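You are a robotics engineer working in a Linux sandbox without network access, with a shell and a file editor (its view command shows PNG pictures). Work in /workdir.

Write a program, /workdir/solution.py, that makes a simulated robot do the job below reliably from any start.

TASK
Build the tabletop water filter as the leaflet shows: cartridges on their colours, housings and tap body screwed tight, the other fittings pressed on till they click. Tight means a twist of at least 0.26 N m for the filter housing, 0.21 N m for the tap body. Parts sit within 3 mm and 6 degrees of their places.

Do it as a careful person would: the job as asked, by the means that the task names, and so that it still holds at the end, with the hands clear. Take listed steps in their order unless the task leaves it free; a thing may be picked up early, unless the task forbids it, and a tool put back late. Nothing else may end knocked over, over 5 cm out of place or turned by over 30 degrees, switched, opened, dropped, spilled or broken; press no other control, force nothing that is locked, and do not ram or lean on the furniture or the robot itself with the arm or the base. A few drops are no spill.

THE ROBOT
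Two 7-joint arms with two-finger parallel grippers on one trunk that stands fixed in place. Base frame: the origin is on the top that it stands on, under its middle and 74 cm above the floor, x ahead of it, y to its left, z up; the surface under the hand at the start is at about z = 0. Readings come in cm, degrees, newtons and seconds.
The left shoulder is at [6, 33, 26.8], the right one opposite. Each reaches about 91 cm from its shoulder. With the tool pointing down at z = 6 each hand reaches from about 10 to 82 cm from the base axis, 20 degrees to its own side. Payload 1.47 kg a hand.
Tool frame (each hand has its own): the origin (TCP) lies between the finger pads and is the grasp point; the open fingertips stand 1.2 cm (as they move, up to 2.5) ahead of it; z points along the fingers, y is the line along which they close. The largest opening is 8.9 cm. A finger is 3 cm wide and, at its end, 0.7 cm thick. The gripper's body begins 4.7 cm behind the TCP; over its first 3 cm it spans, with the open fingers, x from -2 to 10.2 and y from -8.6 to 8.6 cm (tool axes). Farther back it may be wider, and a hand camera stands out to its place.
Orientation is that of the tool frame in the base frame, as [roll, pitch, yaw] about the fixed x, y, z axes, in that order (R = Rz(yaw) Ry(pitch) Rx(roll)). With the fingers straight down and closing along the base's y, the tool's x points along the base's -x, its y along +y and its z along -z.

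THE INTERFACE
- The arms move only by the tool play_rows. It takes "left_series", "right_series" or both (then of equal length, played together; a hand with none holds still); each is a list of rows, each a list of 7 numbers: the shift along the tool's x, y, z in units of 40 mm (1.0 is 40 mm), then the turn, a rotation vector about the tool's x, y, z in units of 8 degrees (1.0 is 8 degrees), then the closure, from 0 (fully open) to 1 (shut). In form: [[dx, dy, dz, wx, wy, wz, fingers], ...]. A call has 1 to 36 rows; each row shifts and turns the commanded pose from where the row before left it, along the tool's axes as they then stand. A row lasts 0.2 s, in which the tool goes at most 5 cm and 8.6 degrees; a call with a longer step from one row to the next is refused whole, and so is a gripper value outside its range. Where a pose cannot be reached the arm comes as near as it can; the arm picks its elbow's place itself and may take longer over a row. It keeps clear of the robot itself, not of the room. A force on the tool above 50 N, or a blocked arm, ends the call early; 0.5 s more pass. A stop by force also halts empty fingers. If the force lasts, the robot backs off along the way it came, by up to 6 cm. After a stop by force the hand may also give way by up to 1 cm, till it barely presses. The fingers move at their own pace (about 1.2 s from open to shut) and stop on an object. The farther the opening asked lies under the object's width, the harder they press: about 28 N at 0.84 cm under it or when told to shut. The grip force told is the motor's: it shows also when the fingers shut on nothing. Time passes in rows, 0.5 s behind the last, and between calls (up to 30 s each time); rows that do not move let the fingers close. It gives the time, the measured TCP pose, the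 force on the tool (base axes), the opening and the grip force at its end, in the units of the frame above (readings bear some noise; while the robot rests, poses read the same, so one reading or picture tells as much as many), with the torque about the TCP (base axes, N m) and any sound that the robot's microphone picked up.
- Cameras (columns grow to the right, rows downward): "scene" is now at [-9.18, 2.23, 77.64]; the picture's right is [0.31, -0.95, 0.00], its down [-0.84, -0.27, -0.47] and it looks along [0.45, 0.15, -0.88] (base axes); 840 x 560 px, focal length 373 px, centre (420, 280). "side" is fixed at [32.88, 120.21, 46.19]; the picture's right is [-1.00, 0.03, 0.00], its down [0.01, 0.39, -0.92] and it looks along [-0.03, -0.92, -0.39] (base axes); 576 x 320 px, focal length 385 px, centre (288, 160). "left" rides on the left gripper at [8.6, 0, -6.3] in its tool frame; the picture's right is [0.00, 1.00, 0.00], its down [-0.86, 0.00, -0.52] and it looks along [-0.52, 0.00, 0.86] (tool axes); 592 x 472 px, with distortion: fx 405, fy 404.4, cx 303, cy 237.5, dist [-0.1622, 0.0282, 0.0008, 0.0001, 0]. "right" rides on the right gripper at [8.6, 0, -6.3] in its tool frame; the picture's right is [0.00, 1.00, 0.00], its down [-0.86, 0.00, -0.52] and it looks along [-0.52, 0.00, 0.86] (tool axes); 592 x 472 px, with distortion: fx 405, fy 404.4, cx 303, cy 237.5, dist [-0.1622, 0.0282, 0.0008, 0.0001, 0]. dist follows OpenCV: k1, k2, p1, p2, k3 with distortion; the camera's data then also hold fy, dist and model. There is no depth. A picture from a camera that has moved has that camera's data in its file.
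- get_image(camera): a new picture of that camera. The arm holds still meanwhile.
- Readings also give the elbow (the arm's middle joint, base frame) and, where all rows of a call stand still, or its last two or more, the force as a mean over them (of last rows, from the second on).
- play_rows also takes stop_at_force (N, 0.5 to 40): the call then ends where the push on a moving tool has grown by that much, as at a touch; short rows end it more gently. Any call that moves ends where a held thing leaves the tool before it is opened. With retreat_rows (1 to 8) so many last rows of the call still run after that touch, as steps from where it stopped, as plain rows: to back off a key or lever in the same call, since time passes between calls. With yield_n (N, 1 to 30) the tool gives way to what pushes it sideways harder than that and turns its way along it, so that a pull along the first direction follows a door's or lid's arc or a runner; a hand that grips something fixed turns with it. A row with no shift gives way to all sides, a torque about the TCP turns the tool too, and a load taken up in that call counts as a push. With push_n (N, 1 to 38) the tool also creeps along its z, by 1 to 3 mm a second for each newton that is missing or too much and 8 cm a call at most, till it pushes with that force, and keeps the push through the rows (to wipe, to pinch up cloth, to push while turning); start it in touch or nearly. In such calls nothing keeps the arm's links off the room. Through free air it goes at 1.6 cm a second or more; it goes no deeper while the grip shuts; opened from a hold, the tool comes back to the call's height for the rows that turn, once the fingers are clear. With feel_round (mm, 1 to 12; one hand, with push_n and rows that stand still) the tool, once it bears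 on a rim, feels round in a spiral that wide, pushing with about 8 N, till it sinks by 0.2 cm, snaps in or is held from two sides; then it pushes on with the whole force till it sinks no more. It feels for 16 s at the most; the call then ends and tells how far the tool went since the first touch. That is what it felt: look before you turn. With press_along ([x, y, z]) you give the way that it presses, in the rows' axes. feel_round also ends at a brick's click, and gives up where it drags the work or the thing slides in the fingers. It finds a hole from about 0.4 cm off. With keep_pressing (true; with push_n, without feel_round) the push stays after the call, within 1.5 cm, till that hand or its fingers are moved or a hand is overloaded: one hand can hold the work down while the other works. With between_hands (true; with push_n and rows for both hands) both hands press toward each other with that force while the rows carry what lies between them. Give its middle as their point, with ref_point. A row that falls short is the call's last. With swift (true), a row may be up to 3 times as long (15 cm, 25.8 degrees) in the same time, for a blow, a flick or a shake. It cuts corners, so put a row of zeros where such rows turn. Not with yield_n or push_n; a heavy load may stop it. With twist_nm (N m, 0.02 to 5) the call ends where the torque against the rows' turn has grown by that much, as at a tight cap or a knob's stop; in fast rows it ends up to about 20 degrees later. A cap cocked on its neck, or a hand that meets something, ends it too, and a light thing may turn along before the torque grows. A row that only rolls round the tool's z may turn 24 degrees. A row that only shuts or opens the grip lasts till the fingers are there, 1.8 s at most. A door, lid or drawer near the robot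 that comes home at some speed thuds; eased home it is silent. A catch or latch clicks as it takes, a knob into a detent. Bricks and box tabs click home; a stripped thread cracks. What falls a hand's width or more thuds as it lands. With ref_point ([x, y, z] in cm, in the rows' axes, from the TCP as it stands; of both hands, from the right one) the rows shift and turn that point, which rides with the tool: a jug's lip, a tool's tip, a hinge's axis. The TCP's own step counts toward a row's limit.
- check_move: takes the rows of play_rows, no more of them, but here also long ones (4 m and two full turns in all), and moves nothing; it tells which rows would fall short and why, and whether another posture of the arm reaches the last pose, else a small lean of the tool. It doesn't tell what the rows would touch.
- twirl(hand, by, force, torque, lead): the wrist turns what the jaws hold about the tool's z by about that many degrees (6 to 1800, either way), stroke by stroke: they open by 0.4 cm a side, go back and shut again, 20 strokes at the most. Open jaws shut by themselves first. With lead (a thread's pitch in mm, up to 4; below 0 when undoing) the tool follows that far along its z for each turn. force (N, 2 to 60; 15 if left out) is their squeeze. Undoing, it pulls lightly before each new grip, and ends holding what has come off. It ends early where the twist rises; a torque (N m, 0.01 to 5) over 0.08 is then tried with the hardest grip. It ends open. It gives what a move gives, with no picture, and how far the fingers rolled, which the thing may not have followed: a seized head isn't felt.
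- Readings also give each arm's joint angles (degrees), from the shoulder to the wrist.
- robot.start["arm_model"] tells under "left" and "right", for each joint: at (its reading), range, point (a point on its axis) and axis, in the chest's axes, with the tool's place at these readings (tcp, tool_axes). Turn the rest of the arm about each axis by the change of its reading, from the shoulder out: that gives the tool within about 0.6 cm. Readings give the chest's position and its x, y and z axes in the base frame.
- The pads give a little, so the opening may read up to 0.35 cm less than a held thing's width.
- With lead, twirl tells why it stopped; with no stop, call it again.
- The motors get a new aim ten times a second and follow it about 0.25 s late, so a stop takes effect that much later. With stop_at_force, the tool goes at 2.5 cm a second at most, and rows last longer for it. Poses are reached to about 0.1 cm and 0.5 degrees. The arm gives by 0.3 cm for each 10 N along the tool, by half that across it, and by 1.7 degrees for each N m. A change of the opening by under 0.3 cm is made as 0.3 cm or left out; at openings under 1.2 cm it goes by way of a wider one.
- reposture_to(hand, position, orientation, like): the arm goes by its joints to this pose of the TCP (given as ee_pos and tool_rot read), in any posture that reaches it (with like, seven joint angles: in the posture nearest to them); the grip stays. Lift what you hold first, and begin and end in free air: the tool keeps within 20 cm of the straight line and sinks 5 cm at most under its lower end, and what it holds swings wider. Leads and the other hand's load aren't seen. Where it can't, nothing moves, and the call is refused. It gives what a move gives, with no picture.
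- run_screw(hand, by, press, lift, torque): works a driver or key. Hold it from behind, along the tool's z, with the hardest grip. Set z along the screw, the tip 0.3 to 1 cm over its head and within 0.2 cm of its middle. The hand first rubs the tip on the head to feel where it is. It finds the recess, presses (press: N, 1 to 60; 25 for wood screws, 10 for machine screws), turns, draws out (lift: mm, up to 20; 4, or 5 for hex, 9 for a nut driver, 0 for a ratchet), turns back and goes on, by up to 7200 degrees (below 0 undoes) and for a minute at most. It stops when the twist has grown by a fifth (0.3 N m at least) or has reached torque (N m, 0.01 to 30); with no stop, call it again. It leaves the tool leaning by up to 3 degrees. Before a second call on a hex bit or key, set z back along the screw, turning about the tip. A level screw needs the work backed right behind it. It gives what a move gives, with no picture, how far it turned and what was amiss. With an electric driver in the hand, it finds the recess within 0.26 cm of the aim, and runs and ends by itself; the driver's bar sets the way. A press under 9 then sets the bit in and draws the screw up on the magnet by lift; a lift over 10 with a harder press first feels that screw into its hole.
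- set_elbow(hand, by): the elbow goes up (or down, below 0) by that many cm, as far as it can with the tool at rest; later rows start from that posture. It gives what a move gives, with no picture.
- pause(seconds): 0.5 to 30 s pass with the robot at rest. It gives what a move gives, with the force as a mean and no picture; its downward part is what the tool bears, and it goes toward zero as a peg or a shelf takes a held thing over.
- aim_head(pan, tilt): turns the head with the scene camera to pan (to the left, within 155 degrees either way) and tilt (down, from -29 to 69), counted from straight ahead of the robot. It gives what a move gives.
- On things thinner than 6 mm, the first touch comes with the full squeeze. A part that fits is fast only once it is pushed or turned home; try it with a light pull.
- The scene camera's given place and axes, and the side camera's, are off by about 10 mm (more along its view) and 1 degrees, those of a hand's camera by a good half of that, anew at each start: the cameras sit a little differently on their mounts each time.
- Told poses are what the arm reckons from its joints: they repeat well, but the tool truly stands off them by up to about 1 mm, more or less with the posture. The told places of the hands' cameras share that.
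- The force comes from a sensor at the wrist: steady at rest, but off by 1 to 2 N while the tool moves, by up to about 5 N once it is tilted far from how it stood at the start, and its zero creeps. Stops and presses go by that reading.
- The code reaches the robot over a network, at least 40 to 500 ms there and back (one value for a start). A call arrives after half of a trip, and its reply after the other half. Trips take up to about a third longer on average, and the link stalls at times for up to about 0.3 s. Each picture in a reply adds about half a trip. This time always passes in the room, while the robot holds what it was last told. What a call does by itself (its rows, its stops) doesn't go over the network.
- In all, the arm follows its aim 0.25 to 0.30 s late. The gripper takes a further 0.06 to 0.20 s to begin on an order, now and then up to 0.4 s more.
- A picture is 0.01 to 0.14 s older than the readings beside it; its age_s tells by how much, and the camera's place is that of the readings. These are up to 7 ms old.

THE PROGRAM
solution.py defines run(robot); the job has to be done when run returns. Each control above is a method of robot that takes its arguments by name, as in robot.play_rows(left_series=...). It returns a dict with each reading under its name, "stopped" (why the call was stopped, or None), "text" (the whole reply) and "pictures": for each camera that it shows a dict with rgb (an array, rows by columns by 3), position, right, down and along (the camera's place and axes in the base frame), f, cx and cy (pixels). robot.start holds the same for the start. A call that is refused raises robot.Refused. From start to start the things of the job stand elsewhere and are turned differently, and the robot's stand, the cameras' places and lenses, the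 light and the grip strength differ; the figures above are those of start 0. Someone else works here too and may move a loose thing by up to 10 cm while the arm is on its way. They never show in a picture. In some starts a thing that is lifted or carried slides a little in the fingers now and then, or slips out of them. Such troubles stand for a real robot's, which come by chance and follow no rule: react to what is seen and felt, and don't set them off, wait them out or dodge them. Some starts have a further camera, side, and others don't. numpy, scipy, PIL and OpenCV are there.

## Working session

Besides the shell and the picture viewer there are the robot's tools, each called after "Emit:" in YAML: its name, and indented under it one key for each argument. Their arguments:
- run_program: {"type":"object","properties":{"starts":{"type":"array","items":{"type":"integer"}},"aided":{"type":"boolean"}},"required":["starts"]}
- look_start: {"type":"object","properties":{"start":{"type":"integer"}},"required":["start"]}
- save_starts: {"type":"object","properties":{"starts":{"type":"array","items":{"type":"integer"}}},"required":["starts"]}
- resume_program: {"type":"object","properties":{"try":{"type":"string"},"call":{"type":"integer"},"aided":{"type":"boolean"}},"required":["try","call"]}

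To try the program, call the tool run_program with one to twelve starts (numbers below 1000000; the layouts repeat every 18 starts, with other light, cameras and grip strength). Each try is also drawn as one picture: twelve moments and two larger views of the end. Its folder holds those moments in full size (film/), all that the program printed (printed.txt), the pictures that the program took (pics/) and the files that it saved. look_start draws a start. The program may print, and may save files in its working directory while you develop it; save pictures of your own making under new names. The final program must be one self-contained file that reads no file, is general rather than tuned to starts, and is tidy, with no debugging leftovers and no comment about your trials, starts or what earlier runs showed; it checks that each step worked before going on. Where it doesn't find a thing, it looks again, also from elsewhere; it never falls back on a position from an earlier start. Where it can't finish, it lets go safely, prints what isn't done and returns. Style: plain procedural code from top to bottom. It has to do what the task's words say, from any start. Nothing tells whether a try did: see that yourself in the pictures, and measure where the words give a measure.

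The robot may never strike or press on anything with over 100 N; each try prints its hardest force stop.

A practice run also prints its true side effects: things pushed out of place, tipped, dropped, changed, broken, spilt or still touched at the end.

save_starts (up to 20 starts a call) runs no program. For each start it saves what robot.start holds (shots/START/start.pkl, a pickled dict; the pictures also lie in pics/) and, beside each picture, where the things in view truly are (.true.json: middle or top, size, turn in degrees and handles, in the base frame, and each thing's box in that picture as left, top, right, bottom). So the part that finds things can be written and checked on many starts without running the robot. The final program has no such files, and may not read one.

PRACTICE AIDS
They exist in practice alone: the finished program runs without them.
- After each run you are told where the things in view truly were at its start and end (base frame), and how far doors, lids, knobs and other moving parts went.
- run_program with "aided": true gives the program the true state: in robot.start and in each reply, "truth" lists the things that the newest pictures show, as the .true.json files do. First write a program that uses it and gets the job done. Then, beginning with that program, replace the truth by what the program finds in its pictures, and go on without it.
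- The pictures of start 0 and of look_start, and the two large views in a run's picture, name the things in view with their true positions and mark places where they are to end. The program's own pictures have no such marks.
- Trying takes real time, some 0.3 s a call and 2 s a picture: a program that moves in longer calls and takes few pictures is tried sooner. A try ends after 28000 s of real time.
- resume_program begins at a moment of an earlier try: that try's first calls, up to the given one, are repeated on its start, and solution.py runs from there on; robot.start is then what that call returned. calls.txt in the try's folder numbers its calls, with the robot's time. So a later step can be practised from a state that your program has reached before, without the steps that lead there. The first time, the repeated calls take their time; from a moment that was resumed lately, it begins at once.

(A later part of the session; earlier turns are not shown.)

```bash
cd /workdir && cat src/80_handle.py
```

```text
# ---------------------------------------------------------------- taking a thing

GIVE = np.array([[0.025, 0, 0.016], [0, 0.011, 0], [0.016, 0, 0.05]])  # of the tool in cm per N: outward, across, up


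def set_grip(hand, width):
    S[hand]["grip"] = width
    command("play_rows", **{hand + "_series": rows_through(np.eye(4), [np.eye(4)], width)})


def rise(hand, height):
    play(hand, line(tool(hand), raised(tool(hand), height)))


def lower(hand, aim, newtons, slow=1.0, slant=UP):
    """Goes over the aim and down to it, slowly on the last stretch, till a touch; returns how far it stays above it."""
    height = max(tool(hand)[2, 3] - aim[2, 3], 0)
    over, near = raised(aim, height, slant), raised(aim, min(slow, height), slant)
    stopped = play(hand, line(tool(hand), over) + line(over, near, 0.5) + line(near, aim, 0.2), stop_at_force=newtons)
    if "blocked" in (stopped or ""):
        check_free(hand, stopped)
    return tool(hand)[2, 3] - aim[2, 3]


def give(hand, force):
    """The shift that takes this force off a tool that bears on something."""
    outward = turn(UP, bearing(tool(hand)[:3, 3] - S[hand]["points"][1]))[:3, :3]
    return outward @ GIVE @ outward.T @ force


def holds_it(way):
    return max(way["width"] - (0.75 if way["width"] < 1 else 0.45), 0.1) < opening(way["hand"]) < way["width"] + 0.35


def take(thing, way):
    """Looks at a thing from just above it, and grips it."""
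    hand, kind, grasp, others = way["hand"], thing["kind"], way["grasp"], others_than(thing)
    make_room(hand)
    S["busy"], S[hand]["grip"] = hand, way["width"] + 2 * way["gap"]
    hover, views = hover_pose(kind, thing["pose"], way), []
    travel(hand, hover)
    if kind == "spout" and upright(thing["pose"]):  # from the grip its arch is seen edge-on
        views = look_aside(hand, hover[:3, 3])
        travel(hand, hover)
    if abs(opening(hand) - S[hand]["grip"]) > 0.35:
        set_grip(hand, S[hand]["grip"])
    views.append(look(hand))
    level, tipped = (best_variant(kind, thing["pose"], views, others, (20, 10, 5, 3), 0.3, slack) for slack in (0.3, 4))
    quality, pose = tipped if tipped[0] > 1.15 * level[0] else level
    pose = settle(kind, at_rest(kind, pose), views, others, (3, 2), 0.03, 0.3)[0]
    note("see", kind, quality, inverse(thing["pose"]) @ pose, len(views), view=views[0], pose=pose)
    if quality < FAIR - 0.05 * min(S["searches"], 2):
        S["doubts"].append((kind, thing["pose"]))
        raise Lost("it is not where it was")
    change, thing["pose"] = inverse(thing["pose"]) @ pose, pose
    S["room"] = map_room(others)
    blocked = all(crowding(raised(pose @ grasp, ease), way["width"], way["gap"] - ease, S["room"], own_map(kind, pose))
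                  is None for ease in (0, 0.15))
    if blocked or np.linalg.norm(change[:3, 3]) > 2 or np.linalg.norm(turn_vector(change)) > 15:
        raise Moved("the %s lies differently" % kind)
    beyond = 0.25 if kind == "ring" else 0
    tare(hand)
    short = lower(hand, raised(pose @ grasp, -beyond), 6, 0.6, way["slant"]) - beyond
    note("down", kind, short, inverse(pose @ grasp) @ tool(hand), S["reading"]["stopped"])
    if short > (0.15 if kind in DROPPED else 0.4):
        raise Trouble("the fingers met something beside the %s" % kind)
    for _ in range(3):
        if felt(hand)[2] > 1.5:
            play(hand, [shift(*give(hand, felt(hand)[:3] - 0.3 * UP)) @ tool(hand)])
            note("eased", felt(hand), inverse(pose @ grasp) @ tool(hand))
    held = inverse(grasp) @ inverse(pose) @ raised(pose, -short, way["slant"])
    set_grip(hand, 0)
    note("grip", kind, opening(hand), S["reading"][hand + "_gripper_force"])
    if not holds_it(way):
        raise Trouble("the fingers did not get the %s" % kind)
    hold(hand, kind, held)


def hold(hand, kind, held):
    """Keeps the pose of a thing in the tool's frame."""
    S[hand]["held"], S[hand]["load"] = held, carry(held, SHAPES[kind]["points"][::3])


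def find_in_hand(view, kind, way):
    """Finds how the thing sits in the fingers; returns whether it has slid."""
    hand, form, sights = way["hand"], SHAPES.get("held " + kind, SHAPES[kind]), [(view, open_part(view))]
    pads, pose = tool(hand) @ shift(0, 0, fingertip(way["width"]) - 1), tool(hand) @ S[hand]["held"]
    firm, loose = [0.12, 0.05, 0.05, 0.4, 0.6, 2], [0.3, 0.05, 0.3, 0.7, 4, 3]
    if kind == "ring":
        firm, loose = [0.25, 0.25, 0.08, 3, 3, 3], [0.3, 0.25, 0.3, 4, 4, 3]

    def merit(result):
        """A fit counts for less the farther it is swung, and if it is lifted: things slide down, hardly ever up."""
        moved = result[0] @ inverse(pose)
        lifted = kind != "ring" and (moved @ pads - pads)[2, 3] > 0.3
        return result[1] / (1 + abs(turn_vector(moved) @ pads[:3, 1]) / 80) / (1.75 if lifted else 1)

    best, quality, _ = refine(sights, form, pose, pads, firm, (12, 7, 4, 2, 2))
    downs = [-UP, pads[:3, 2]][:1 + (lean(pads) > 20)]
    slides = [shift(*down * far) @ pads @ turn((0, 1, 0), angle) @ inverse(pads)
              for down in downs for far in (0, 0.5, 1, 1.5) for angle in (0, -8, 8, -16, 16)]
    rough = max((refine(sights, form, slid @ pose, pads, loose, (12, 5)) for slid in slides), key=merit)
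    other = refine(sights, form, rough[0], pads, loose, (4, 2, 2))
    note("held", kind, quality, inverse(pads) @ best @ inverse(pose) @ pads, "|", merit(other), inverse(pads) @ other[0] @ inverse(pose) @ pads, view=view, pose=other[0] if merit(other) > 1.15 * quality + 0.02 else best)
    if merit(other) > 1.15 * quality + 0.02:
        best = other[0]
    hold(hand, kind, inverse(tool(hand)) @ best)
    change = inverse(pose) @ best
    return np.linalg.norm(change[:3, 3]) > 0.5 or np.linalg.norm(turn_vector(change)) > 5


def find_base(view, way):
    """Fits the base anew, and moves the way's goal and all that is mounted with it; returns whether it has shifted."""
    base, form, axes = S["base"]["pose"], SHAPES["base"], shift(*way["goal"][:3, 3])
    sights = [(view, open_part(view, hiders(view, "base", base, S["things"])))]
    pose, quality, _ = refine(sights, form, base, axes, [0.3, 0.3, 0.1, 0.05, 0.05, 1], (10, 5, 3, 2))
    shown = pick(sights[0][1], project(view, before(view, base), outline(view, form, before(view, base))[0])).sum()
    for doubt, offsets in ((0.4, [(0, 0)]), (0.25, product((-8, -4, 0, 4, 8), repeat=2))):
        if quality < doubt and shown > 40:
            wide = max((refine(sights, form, shift(x, y, 0) @ base, axes, [2, 2, 0.1, 0.05, 0.05, 6], (50, 30, 16, 8, 4, 2))
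                        for x, y in offsets), key=lambda fit: fit[1])
            pose, quality = wide[:2] if wide[1] > max(1.3 * quality, 0.38) else (pose, quality)
    change, goal = pose @ inverse(base), way["goal"]
    note("base", "base", quality, shown, inverse(goal) @ change @ goal, view=view if quality < 0.45 else None, pose=pose)
    way["goal"], S["base"]["pose"] = change @ goal, pose
    for thing in S["things"]:
        if thing.get("mounted"):
            thing["pose"] = change @ thing["pose"]
    return np.linalg.norm((way["goal"] - goal)[:3, 3]) > 0.6


# ---------------------------------------------------------------- putting it down

PRESSED = ("mineral cartridge", "flow knob", "gauge", "orange elbow", "red elbow", "spout")
FLIMSY = ("ring", "tap washer", "drip well", "drip grid")  # a push would tip these in the fingers
TRIALS = ((0, 0), (-0.17, 0), (0.17, 0), (-0.08, 0.15), (0.08, -0.15), (0.08, 0.15), (-0.08, -0.15), (-0.34, 0), (0.34, 0))


def aim_of(kind, way):
    """The tool's pose for letting the thing go."""
    way["grasp"] = inverse(S[way["hand"]]["held"])
    return release_pose(kind, way["goal"], way) @ way["grasp"]


def bring(thing, way, height):
    """Carries the thing to that height over its goal, and there sees where exactly both are."""
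    hand, kind = way["hand"], thing["kind"]
    for _ in range(3):
        travel(hand, raised(aim_of(kind, way), height))
        if not sight(thing, way):
            return
        if crowding(raised(aim_of(kind, way), 0.5), way["width"], 0.3, S["room"], EMPTY["near"]) is None:
            raise Trouble("the %s has slid in the fingers" % kind)


def sight(thing, way):
    """Takes a picture of the held thing over its goal; returns whether either has shifted."""
    hand = way["hand"]
    if opening(hand) < way["width"] / 8:
        raise Lost("it has slipped out of the fingers")
    view = look(hand)
    slid = find_in_hand(view, thing["kind"], way)
    thing["pose"] = tool(hand) @ S[hand]["held"]
    if way["final"] and find_base(view, way):
        S["room"] = map_room(others_than(thing))
        return True
    return slid


def let_go(thing, way):
    hand = way["hand"]
    thing["pose"] = at_rest(thing["kind"], tool(hand) @ S[hand]["held"])
    S[hand]["load"] = None
    if not S[hand]["grip"]:
        set_grip(hand, max(opening(hand), way["width"]) + 0.6)
    if thing["kind"] == "spout" and upright(thing["pose"]):  # a finger may stand under its arch
        play(hand, line(tool(hand), tool(hand) @ shift(0, 0, -4), 1), stop_at_force=8)
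    rise(hand, 7)


def comes_free(hand):
    """Lifts the held thing with a light pull; returns whether it came. If it did not, the pull is taken off."""
    start = tool(hand)
    if not play(hand, line(start, raised(start, 1.2), 0.15), stop_at_force=10):
        return True
    play(hand, [start] * 2)
    return False


def leave_fast(thing, way):
    """Lets go of a thing that sits fast: a fitting is then home, and a thread has caught."""
    let_go(thing, way)
    if thing["kind"] in PRESSED:
        thing["mounted"] = True
    elif thing["kind"] not in SCREWED:
        raise Halt("the %s is stuck" % thing["kind"])


def set_down(thing, way, leeway=0.5):
    """Leaves the thing at a free spot. If it touches early, the spot is not free or it has slid down in the fingers."""
    hand, kind = way["hand"], thing["kind"]
    bring(thing, way, 2.5)
    short = lower(hand, raised(aim_of(kind, way), -0.7), 4, 1.3) - 0.7
    note("set", kind, short)
    if short > leeway:
        raise Trouble("the spot for the %s is not free" % kind)
    hold(hand, kind, inverse(tool(hand)) @ raised(tool(hand), -short) @ S[hand]["held"])
    let_go(thing, way)


def clicked():
    return "snap" in S["heard"] or "click" in S["heard"]


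def push(hand, forces, floor=-np.inf):
    """Pushes straight down with one force after the other, till a click or the floor is reached; then lets up."""
    start, sent = tool(hand), np.zeros(3)
    for newtons in forces:
        lacking = felt(hand)[:3] - newtons * UP
        if clicked() or tool(hand)[2, 3] < floor:
            break
        if lacking[2] < -1.5:
            step = give(hand, lacking)
            play(hand, [shift(*step) @ tool(hand)] * 2)
            sent += step
            note("push", newtons, felt(hand)[:3], (tool(hand) - start)[:3, 3], S["heard"])
    play(hand, [shift(*((tool(hand) - start)[:3, 3] - sent)) @ tool(hand)])


def gives_way(hand):
    """Pushes harder and harder; returns whether the held fitting clicks, or at least sinks."""
    height = tool(hand)[2, 3]
    push(hand, (11, 17, 17, 22, 22, 26, 26, 30), height - 2)
    return clicked() or tool(hand)[2, 3] < height - 0.3


def insert(thing, way):
    """Brings the thing onto its seat, and pushes a fitting on; where it catches, tries round about."""
    hand, kind = way["hand"], thing["kind"]
    entry, beyond = ENTRY[kind], 0 if kind in DROPPED else 0.7 if kind in PRESSED else 0.3
    limit = entry + 0.35 if kind in SCREWED else np.clip(entry - 0.5, 0.3, 0.75)
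    bring(thing, way, hover_height(kind, way))
    tare(hand)
    if kind == "housing" and (lower(hand, raised(aim_of(kind, way), entry + 2), 5, 0) > 0.5 or sight(thing, way)):
        raise Trouble("the housing does not go over its cartridge")
    aim = aim_of(kind, way)
    for offset in TRIALS:
        offset = turn(UP, bearing(aim[:3, 0]))[:3, :3] @ (*offset, -beyond)
        short = lower(hand, shift(*offset) @ aim, 3.5, entry + beyond + 0.3) - beyond
        note("touch", kind, short, turn(UP, -bearing(aim[:3, 0]))[:2, :2] @ (tool(hand)[:2, 3] - aim[:2, 3]), felt(hand), S["heard"])
        if short > entry + 0.9:
            break
        for forces in ((6,), (11,) * 4) if kind not in FLIMSY else ((2.5,),):
            if short > limit and not clicked():
                push(hand, forces, aim[2, 3] + limit - 0.1)
                short = lower(hand, raised(tool(hand), aim[2, 3] - beyond - tool(hand)[2, 3]), 3.5, 3) - beyond
                note("felt", kind, short, turn(UP, -bearing(aim[:3, 0]))[:2, :2] @ (tool(hand)[:2, 3] - aim[:2, 3]), S["heard"])
        if kind not in PRESSED and short < limit:
            return
        if kind in PRESSED and (clicked() or short < 0.95 and gives_way(hand) or short < 0.3 and kind != "spout"):
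            return
        rise(hand, entry + 0.4 - short)
    raise Trouble("the %s does not go onto its seat" % kind)


def free_turn(hand, pose, width, sense):
    """How far the upright tool can turn from the pose, to the left (1) or to the right (-1), up to 280 degrees."""
    angles, others = joints(hand), rest_of_robot(hand)
    angles[6] += roll_sense(hand) * turn_vector(inverse(tool(hand)) @ pose)[2]
    for angle in range(10, 281, 10):
        angles[6] -= roll_sense(hand) * sense * 10
        if (abs(angles[6]) > ROLL_LIMIT - 8 or not is_clear(hand, angles, hand_points(width), others, S["room"])
                or crowding(pose @ turn(UP, -sense * angle), width, 0.45, S["room"], EMPTY["near"]) is None):
            return angle - 10
    return 280


def roll_rows(degrees, pace, width):
    """Rows that roll the tool about its own axis."""
    count = int(abs(degrees) / pace) + 1
    return rows_through(np.eye(4), [turn(UP, degrees * (k + 1) / count) for k in range(count)], width)


def tighten(hand, twist):
    """Turns on in small steps; returns whether the thing then bears the twist with some to spare."""
    start = tool(hand)
    while felt(hand)[5] < 1.4 * twist and turn_vector(inverse(start) @ tool(hand))[2] < 15:
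        step = np.clip(5 * (1.7 * twist - felt(hand)[5]), 0.8, 2)
        check_free(hand, play(hand, [tool(hand) @ turn(UP, step)] * 2))
        note("twist", felt(hand)[5], bearing(tool(hand)[:3, 0]), S["heard"])
    return felt(hand)[5] > 1.1 * twist


def stroke(hand, kind, width, height, axis, pace):
    """Turns the held thing as far as there is room, pressing lightly; returns the angle, and whether the twist rose."""
    start, guard = tool(hand), {"push_n": 5, "twist_nm": 1.3 * SCREWED[kind]}
    span = max(free_turn(hand, pointing_down((*start[:2, 3], height), bearing(start[:3, 0])), width, -1), 20)
    if axis is None:
        stopped = command("play_rows", **{hand + "_series": roll_rows(span, pace, 0)}, **guard)["stopped"]
    else:
        angles = np.linspace(0, span, int(span / 8.4) + 2)[1:]
        stopped = play(hand, [about(axis, -angle) @ start for angle in angles], **guard)
    return (bearing(start[:3, 0]) - bearing(tool(hand)[:3, 0]) + 20) % 360 - 20, stopped or felt(hand)[5] > SCREWED[kind]


def grip_anew(hand, width, height, axis):
    """Opens, rolls back and grips again: upright on the axis if that is given, or else giving way to a side force."""
    aside = give(hand, felt(hand)[:3] * (0.5, 0.5, 0))
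    set_grip(hand, width + 0.9)
    pose = shift(*aside[:2], height - tool(hand)[2, 3]) @ tool(hand)
    pose = pose if axis is None else pointing_down((*axis[:2], height), bearing(pose[:3, 0]))
    rows = rows_through(tool(hand), line(tool(hand), pose), width + 0.9)
    rows += roll_rows(-free_turn(hand, pose, width, 1), 23.9, width + 0.9) + roll_rows(0, 1, width + 0.9)
    S[hand]["grip"] = 0
    command("play_rows", **{hand + "_series": rows + roll_rows(0, 1, 0)})


def screw(thing, way):
    """Screws the thing on, stroke by stroke, watching that it sinks; once it is tight, opens and rolls back."""
    hand, kind, width = way["hand"], thing["kind"], way["width"]
    axis, height = (tool(hand) @ S[hand]["held"])[:3, 3], way["goal"][2, 3] + way["tips"] + fingertip(width) + 0.1
    turned, sunk, first_roll, above = 0, 0, joints(hand)[6], axis[2] - way["goal"][2, 3]
    while turned < min(400 + 4000 * sunk, 2200):
        start = tool(hand)
        angle, stiff = stroke(hand, kind, width, height, axis, 23.9 if turned < 470 else 8.4)
        turned, sunk = turned + max(angle, 20), sunk + start[2, 3] - tool(hand)[2, 3]
        note("stroke", kind, angle, turned, sunk, (tool(hand) - start)[:3, 3], felt(hand), bool(stiff))
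        if stiff and tighten(hand, SCREWED[kind]):
            if sunk < min(0.3, above - 0.3):
                raise Trouble("the %s has jammed on its thread" % kind)
            set_grip(hand, width + 0.9)
            rows = roll_rows((first_roll - joints(hand)[6]) * roll_sense(hand), 23.9, width + 0.9)
            return check_free(hand, command("play_rows", **{hand + "_series": rows})["stopped"])
        grip_anew(hand, width, height, axis)
        axis = None
    raise Trouble("the %s does not come tight" % kind)


def touch(kind, way):
    """Sets the shut fingertips on a thing; returns the hand."""
    if not way:
        raise Trouble("no fingertip gets at the %s" % kind)
    hand, aim = way["hand"], way["aim"]
    S["busy"], S[hand]["grip"] = hand, 0
    make_room(hand)
    travel(hand, raised(aim, 2.5, way["slant"]))
    set_grip(hand, 0)
    tare(hand)
    lower(hand, raised(aim, -0.4), 4, 1.8, way["slant"])
    note("bear", kind, hand, tool(hand)[2, 3] - aim[2, 3], lean(aim), felt(hand))
    return hand


def press_home(thing, way):
    """Presses on the top of a fitting with the fingertips, harder than a grip can."""
    top = way["goal"][:3, 3] + SHAPES[thing["kind"]]["points"][:, 2].max() * UP
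    hand = way["hand"] = touch(thing["kind"], way_to_touch(thing["kind"], [top], S["room"]))
    push(hand, (12, 22, 30, 36), top[2] - 1.5)
    rise(hand, 7)


def wipe_down(thing, way):
    """Wipes outward the side on which a ring has caught on its socket, so that it drops."""
    high_side = heading(bearing(-thing["pose"][:3, 2]))
    spot = way["goal"][:3, 3] + 2.5 * high_side + 1.5 * UP
    hand = way["hand"] = touch("ring", way_to_touch("ring", [spot], S["room"]))
    play(hand, [raised(tool(hand), -0.4)] * 2)
    note("wipe", felt(hand))
    play(hand, [shift(*(0.45 * high_side)) @ tool(hand)] * 3)
    rise(hand, 7)


def drag(thing):
    """Drags a thing that no hand can take toward more room, with the fingertips on its top."""
    kind, way = thing["kind"], way_to_drag(thing)
    if not way and not doubts(kind, thing["pose"]):
        S["doubts"].append((kind, thing["pose"]))
        raise Lost("no hand gets at what was taken for it")
    hand = touch(kind, way)
    if felt(hand)[2] < 1 and not S["reading"]["stopped"]:
        lower(hand, raised(tool(hand), -0.4), 3)
    pressing = raised(tool(hand), -0.25)
    play(hand, [pressing] + line(pressing, shift(*way["step"]) @ pressing, 0.4), stop_at_force=12)
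    note("dragged", kind, way["step"], felt(hand), S["reading"]["stopped"])
    rise(hand, 7)
    raise Lost("it has been dragged")


def seen_on_seat(views, kind, goal, others):
    """The pose in which pictures show a thing that was left on its seat: home, too high, or caught on one side."""
    form, height = SHAPES.get("seated " + kind, SHAPES[kind]), ENTRY[kind] or 1.25
    socket = [(SHAPES["socket"], goal)] if kind == "ring" else []
    sights = [(view, open_part(view, hiders(view, kind, goal, others) + socket)) for view in views]
    guesses = [goal, raised(goal, 0.6)] + [
        goal @ shift(*(0.15 * heading(side) + height / 2 * UP)) @ turn(heading(side - 90), 10.5 * height)
        for side in range(0, 360, 45) if kind in FLIMSY]
    fits = [refine(sights, form, guess, guess, [0.15, 0.15, 0.3, 2, 2, 8], (10, 6, 4, 2, 2)) for guess in guesses]
    return max(fits, key=lambda fit: fit[1] * (1.1 if fit is fits[0] else 1))[:2]


def in_place(thing, way):
    """Whether pictures show the thing in its place; keeps where it is seen."""
    kind, views = thing["kind"], [look(way["hand"])]
    thing["pose"] = way["goal"]
    find_base(views[0], way)
    if kind in FLIMSY + ("spout",):  # from one side alone, a tilt may pass for a shift
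        S["room"] = map_room(S["things"])
        views += look_aside(way["hand"], way["goal"][:3, 3])
    thing["pose"], quality = seen_on_seat(views, kind, way["goal"], others_than(thing))
    off = inverse(way["goal"]) @ thing["pose"]
    note("after", kind, quality, off, "true", true_rel(_TN.get(kind, kind), way["goal"]), view=views[-1], pose=thing["pose"])
    if kind == "spout" and quality < FAIR:
        raise Lost("it is not on the tap")
    return (quality > 0.2 and np.linalg.norm(off[:2, 3]) < 0.35 and off[2, 3] < max(0.35, 0.7 * ENTRY[kind])
            and np.linalg.norm(turn_vector(off)[:2]) < 4.5)


def fit(thing, way, caught):
    """Puts the held thing in its place, unless its thread has caught there, and makes sure that it is home."""
    hand, kind, S["heard"] = way["hand"], thing["kind"], ""
    if not caught:
        insert(thing, way)
    if kind in PRESSED and not clicked():
        gives_way(hand)
    if kind in SCREWED:
        screw(thing, way)
    let_go(thing, way)
    if kind in PRESSED and kind != "spout" and not clicked():
        press_home(thing, way)
    seated = in_place(thing, way)
    for _ in range(4):
        if kind == "ring" and not seated:
            wipe_down(thing, way)
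            seated = in_place(thing, way)
    if not (clicked() if kind in PRESSED else seated or kind in SCREWED):
        raise Trouble("the %s does not sit right" % kind)
    thing.update(pose=way["goal"], mounted=True)
```

```bash
cd /workdir && cat src/90_job.py src/75_survey.py
```

```text
# ---------------------------------------------------------------- the job

def on_deck(at, height=0.0):
    return shift(*at, DECK + height)


STEPS = ([("ring", on_deck(at)) for at in SOCKETS.values()]
         + [(colour + " cartridge", on_deck(at)) for colour, at in SOCKETS.items()]
         + [("housing", on_deck(at, 0.45)) for at in SOCKETS.values()]
         + [("tap washer", on_deck(STUD)), ("drip well", on_deck(WELL_FRAME)), ("mineral cartridge", on_deck(STUBS["pink"])),
            ("drip grid", on_deck(WELL_FRAME, 0.35)), ("tap body", on_deck(STUD, 0.6)),
            ("flow knob", on_deck(STUBS["blue"])), ("orange elbow", on_deck(STUBS["orange"])),
            ("red elbow", on_deck(STUBS["red"])), ("gauge", on_deck(STUBS["grey"])), ("spout", on_deck(STUD, 5.6))])


def loose(kind):
    return [thing for thing in S["things"] if thing["kind"] == kind and not thing.get("mounted")]


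def neighbours(things):
    """The other loose things that lie close to one of these, the nearest first."""
    apart = [(np.linalg.norm((middle(SHAPES[thing["kind"]], thing["pose"]) - middle(SHAPES[kind], other["pose"]))[:2]),
              other) for thing in things for kind in COUNTS for other in loose(kind) if other is not thing]
    return [other for distance, other in sorted(apart, key=lambda pair: pair[0]) if distance < 12]


def choose(kind, goal, banned):
    """A loose thing of the kind and its next move, if need be after a new search; or a neighbour's; or no move."""
    for anew in (False, True):
        if anew:
            doubtful = loose(kind)
            S["things"] = [thing for thing in S["things"] if not any(thing is other for other in doubtful)]
            seek(kind, middle(SHAPES[kind], doubtful[0]["pose"]) if doubtful else None)
        astray = [thing for thing in loose(kind) if np.linalg.norm((thing["pose"] - goal)[:2, 3]) < 4]
        candidates = astray or sorted(loose(kind), key=lambda thing: not upright(thing["pose"]))
        for bans, thing in product((banned, [])[:1 + bool(banned)], candidates):
            way = plan(thing, goal, bans)
            if way:
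                return thing, way
    for thing in neighbours(loose(kind)):
        way = plan(thing, S["base"]["pose"] @ dict(STEPS)[thing["kind"]], banned, (1, 2))
        if way:
            return thing, way
    if not loose(kind):
        raise Trouble("no %s was found" % kind)
    return loose(kind)[0], None


def free_hand(thing, way):
    """Leaves the hand empty and clear, with what it held standing at a free spot."""
    hand, kind = way["hand"], thing["kind"]
    if S[hand]["load"] is None:
        if opening(hand) < way["width"] + 0.4:
            set_grip(hand, way["width"] + 2 * way["gap"])
        return rise(hand, np.clip(lacking_height(tool(hand), tool_points(hand), map_room(S["things"]), 0), 0, 12))
    if not comes_free(hand):
        return leave_fast(thing, way)
    rise(hand, 10 if kind == "housing" and way["final"] else 3)
    way["grasp"], rest = inverse(S[hand]["held"]), way["goal"]
    rest = shift(*-middle(SHAPES[kind], rest)[:2], -lowest(kind, rest)) @ rest
    for S["margin"] in MARGINS[:2]:
        asides = islice(ways_aside(kind, rest, way, hand, tool(hand)[:3, 3] * (1, 1, 0), S["room"]), 0, 20, 2)
        for aside in sorted(asides, key=lambda other: np.linalg.norm((other["goal"] - way["goal"])[:2, 3]) < 4):
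            with suppress(Trouble):
                return set_down(thing, aside, 2.3)
    raise Trouble("there is no free spot for it")


def move(thing, way, banned):
    """Makes one move of a thing. If that fails, the hand is freed and the hold is not tried again."""
    places = [(way["hand"], thing["pose"] @ way["grasp"])]
    try:
        take(thing, way)
        places.append((way["hand"], way["goal"] @ way["grasp"]))
        caught = DECK in supports(thing["kind"], thing["pose"][:3, 3]) and not comes_free(way["hand"])
        if caught and not (way["final"] and thing["kind"] in SCREWED):
            banned += places
            leave_fast(thing, way)
        elif way["final"]:
            fit(thing, way, caught)
        else:
            set_down(thing, way)
    except Trouble as trouble:
        note("TROUBLE", trouble, said())
        print("Trying anew, because %s." % trouble)
        banned += places
        free_hand(thing, way)


def mount(kind, place):
    """Puts a thing of the kind in its place on the base, by way of free spots where it has to be gripped anew."""
    banned, S["searches"] = [], 0
    for _ in range(12):
        thing, way = choose(kind, S["base"]["pose"] @ place, banned)
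        S["room"] = map_room(S["things"])
        note("PLAN", thing["kind"], way["hand"], way["final"], lean(thing["pose"] @ way["grasp"]), lean(way["goal"] @ way["grasp"]), way["width"], way["gap"], thing["pose"][:3, 3]) if way else note("NO PLAN", thing["kind"], thing["pose"])
        try:
            if way:
                move(thing, way, banned)
            else:
                drag(thing)
        except Moved:
            note("MOVED", kind)
            continue
        except Lost as trouble:
            note("LOST", trouble, said())
            print("Looking for the %s, because %s." % (thing["kind"], trouble))
            hand = S["busy"]
            last = thing["pose"] if S[hand]["load"] is None else tool(hand) @ S[hand]["held"]
            S["things"], S[hand]["load"] = others_than(thing), None
            seek(thing["kind"], middle(SHAPES[thing["kind"]], last))
        if thing.get("mounted"):
            return
    raise Trouble("it did not go on in many tries")


def withdraw():
    """Sets down whatever is still held, and takes both arms out of the way."""
    for hand in sorted(HANDS, key=lambda hand: hand != S["busy"]):
        with suppress(Trouble, Lost, Halt):
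            if S[hand]["load"] is not None:
                lower(hand, raised(tool(hand), -tool(hand)[2, 3]), 4, 0)
                S[hand]["load"] = None
                set_grip(hand, opening(hand) + 0.8)
                rise(hand, 10)
            S["room"] = map_room(S["things"])
            park(hand)


def run(robot):
    S.clear()
    S.update(robot=robot, reading=robot.start, views=[], fine={}, things=[], doubts=[], heard="", busy=None, bumps=0)
    learn_arms(robot.start)
    steps = list(STEPS)
    try:
        survey()
        while steps:
            mount(*steps[0])
            steps.pop(0)
    except (Trouble, Lost, Halt) as trouble:
        print("Stopped, because %s. Not done: %s." % (trouble, ", ".join(kind for kind, _ in steps)))
    withdraw()

# ---------------------------------------------------------------- taking stock

COUNTS = {kind: 3 if kind in ("ring", "housing") else 1 for kind in LOOKS if kind != "base"}


def lookout(hand, around, distance=40, height=40, tilt=18):
    return from_polar(hand, [SIDE[hand] * around, distance, height, 0, 0, 0]) @ turn((0, 1, 0), tilt)


def lookouts():
    """Two rounds of further (hand, pose) places from which the table is seen."""
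    return [[(hand, lookout(hand, around, distance, height, tilt)) for hand in HANDS for around in arounds]
            for arounds, distance, height, tilt in (((-40, 0, 40, 80), 48, 30, 10), ((-70, -20, 20, 60, 120), 32, 28, 0))]


def visit(hand, pose):
    """The picture from a place, in a list that is empty if the hand cannot get there."""
    with suppress(Trouble):
        travel(hand, pose)
        return [look(hand)]
    return []


def look_aside(hand, point):
    """A picture of a point with the tool swung round it, in a list that is empty if there is no room for that."""
    poses = (about(point, angle) @ tool(hand) for angle in (75, -75, 45, -45))
    pose = next((pose for pose in poses if free_way(hand, pose, MARGINS[:2])), None)
    return [] if pose is None else visit(hand, pose)


def views_of(hand):
    return [view for view in S["views"] if view["hand"] == hand]


def spout_on_peg(views):
    """The quality and pose of the spout where it stands on its tray."""
    tray = next(thing for thing in S["things"] if thing["kind"] == "peg tray")
    pose, quality, _ = settle("spout", tray["pose"] @ shift(*PEGS[0], 0.5), views, [], (12, 8, 4, 2), 0.01)
    return 1.2 * quality, pose


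def find_fallen(kind, views, count):
    """Looks for things that may have come to rest anywhere and in any way: (quality, pose) pairs."""
    finds = [spout_on_peg(views)] if kind == "spout" else []
    for table in (LOOKS, FALLEN):
        finds += search(kind, table[kind], views, S["things"], count, True) if kind in table else []
    for _, pose in best_apart(SHAPES[kind], finds)[:count + 1]:
        sure = sum(quality > 0.62 for quality, _ in best_apart(SHAPES[kind], finds))
        if sure < count and headroom(S["room"]["roomy"], carry(pose, SHAPES[kind]["points"])) < -0.3:
            finds.append(tumbled(kind, pose, views, S["things"]))
    note("finds", kind, [(quality, middle(SHAPES[kind], pose), pose[2, 2]) for quality, pose in finds])
    return finds


def find_missing(views, fallen, least):
    """Looks in the views for the things whose places are not known; returns the kinds that are still missing."""
    for kind, count in COUNTS.items():
        lacking = count - sum(thing["kind"] == kind for thing in S["things"])
        if lacking:
            finds = (find_fallen(kind, views, lacking) if fallen else [spout_on_peg(views)] if kind == "spout"
                     else search(kind, LOOKS[kind], views, S["things"], lacking))
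            S["things"] += [{"kind": kind, "pose": at_rest(kind, pose)}
                            for quality, pose in best_apart(SHAPES[kind], finds)[:lacking] if quality > least]
    return [kind for kind, count in COUNTS.items() if sum(thing["kind"] == kind for thing in S["things"]) < count]


def survey():
    """Looks over the table, calibrates both hand cameras on the base, and finds the things."""
    x = GROUND[..., 0].astype(np.float32)
    S["table"] = (x > -10) & (x < 75)
    S["furniture"] = cv2.resize(np.where(x > 74, 200, np.clip((x - 45) * 1.45, 0, 29)), MAP_SHAPE[::-1])
    S["room"] = map_room([])
    for hand, around in (("right", 110), ("left", -55), ("left", 0), ("left", 55), ("left", 110),
                         ("right", -55), ("right", 0), ("right", 55)):
        visit(hand, lookout(hand, around))
    for hand in HANDS:
        learn_cast(hand, views_of(hand), GROUND[(np.abs(x - 28) < 22) & (np.abs(GROUND[..., 1]) < 40)], WOOD)
    finds = search("base", LOOKS["base"], S["views"], [])
    for places in lookouts():
        finds = finds or search("base", LOOKS["base"], look_from(places), [])
    if not finds:
        raise Trouble("the filter's base was not found")
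    base = placed(*finds[0][1][:2, 3], 0, bearing(finds[0][1][:3, 0]))
    for hand in ("right", "left"):
        for yaw in (-110, 0, 110):
            visit(hand, pointing_down((*base[:2, 3], 21), bearing(base[:3, 3] - S[hand]["points"][1]) + yaw))
        base = calibrate(hand, views_of(hand), base)
        learn_cast(hand, views_of(hand), carry(base, np.linspace((-15, -2, TOP), (5, -2, TOP), 40)), 1)
        visit(hand, lookout(hand, 50, 50, 40, 8))
        park(hand)
    S["base"] = {"kind": "base", "pose": base}
    S["things"] = [S["base"]]
    learn_room(S["views"], base)
    find_missing(S["views"], False, FAIR)


def look_from(places):
    """Takes a picture from each (hand, pose) that can be reached."""
    views = []
    for hand, pose in places:
        if can_visit(hand, pose):
            make_room(hand)
            S[hand]["grip"] = FULL_OPEN
            views += visit(hand, pose)
    return views


def can_visit(hand, pose):
    S["margin"] = MARGINS[0]
    return route_from_park(hand, pose, FULL_OPEN, S["room"]) is not None


def over(hand, point, yaw):
    """A place from which the hand's camera looks down on a point; yaw counts from the arm's own direction."""
    place = polar(hand, pointing_down(point + 4 * heading(bearing(point - S[hand]["points"][1]) + yaw), 0))
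    return hand, from_polar(hand, [place[0], np.clip(place[1], 30, 62), 22, 0, 0, yaw])


def would_show(pose, spots):
    """How well a hand's camera would show each of the spots from a pose, past all that stands about."""
    eye = pose @ MOUNT
    right, down, depth = carry(inverse(eye), spots).T
    rays = spots[:, None] + np.linspace(0.02, 0.5, 25)[:, None] * (eye[:3, 3] - spots)[:, None]
    framed = (np.abs(right) < 0.6 * depth) & (down > -0.48 * depth) & (down < 0.25 * depth)
    return framed * (headroom(S["room"]["exact"], rays) > 0) * np.minimum(25 / np.maximum(depth, 1), 1) ** 2


def close_places(point):
    """Places from which the ground round a point is seen, each best for what the earlier ones leave hidden."""
    spots = GROUND[::2, ::2][np.linalg.norm((GROUND[::2, ::2] - point)[..., :2], axis=2) < 18]
    spots[:, 2] = S["room"]["exact"][cells(spots)] + 0.4
    weights = np.exp(-np.linalg.norm((spots - point)[:, :2], axis=1) / 3.5) * (spots[:, 2] < DECK + 2)
    centres = [point] + [point + 8 * heading(angle) for angle in range(0, 360, 60)]
    places = [over(*choice) for choice in product(HANDS, centres, range(-150, 151, 50))]
    shown = np.array([would_show(pose, spots) * (1 if hand == S["busy"] else 0.75) for hand, pose in places])
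    while (shown @ weights).max() > 0:
        best = (shown @ weights).argmax()
        if can_visit(*places[best]):
            weights *= 1 - 0.75 * shown[best]
            yield places[best]
        shown[[hand == places[best][0] and np.linalg.norm((pose - places[best][1]) @ MOUNT[:, 3]) < 6
               for hand, pose in places]] = 0


def seek(kind, point=None):
    """Looks for a missing thing: round the point where it was last, then all over the table from two heights."""
    S["searches"] += 1
    S["room"], views, rounds = map_room(S["things"]), [], lookouts()
    if point is not None:
        near = close_places(point)
        rounds = [islice(near, 2), islice(near, 2), islice(near, 2)] + rounds
    for places in rounds:
        views += look_from(places)
        if kind not in find_missing(views, True, FAIR if places is rounds[-1] else GOOD):
            return
```

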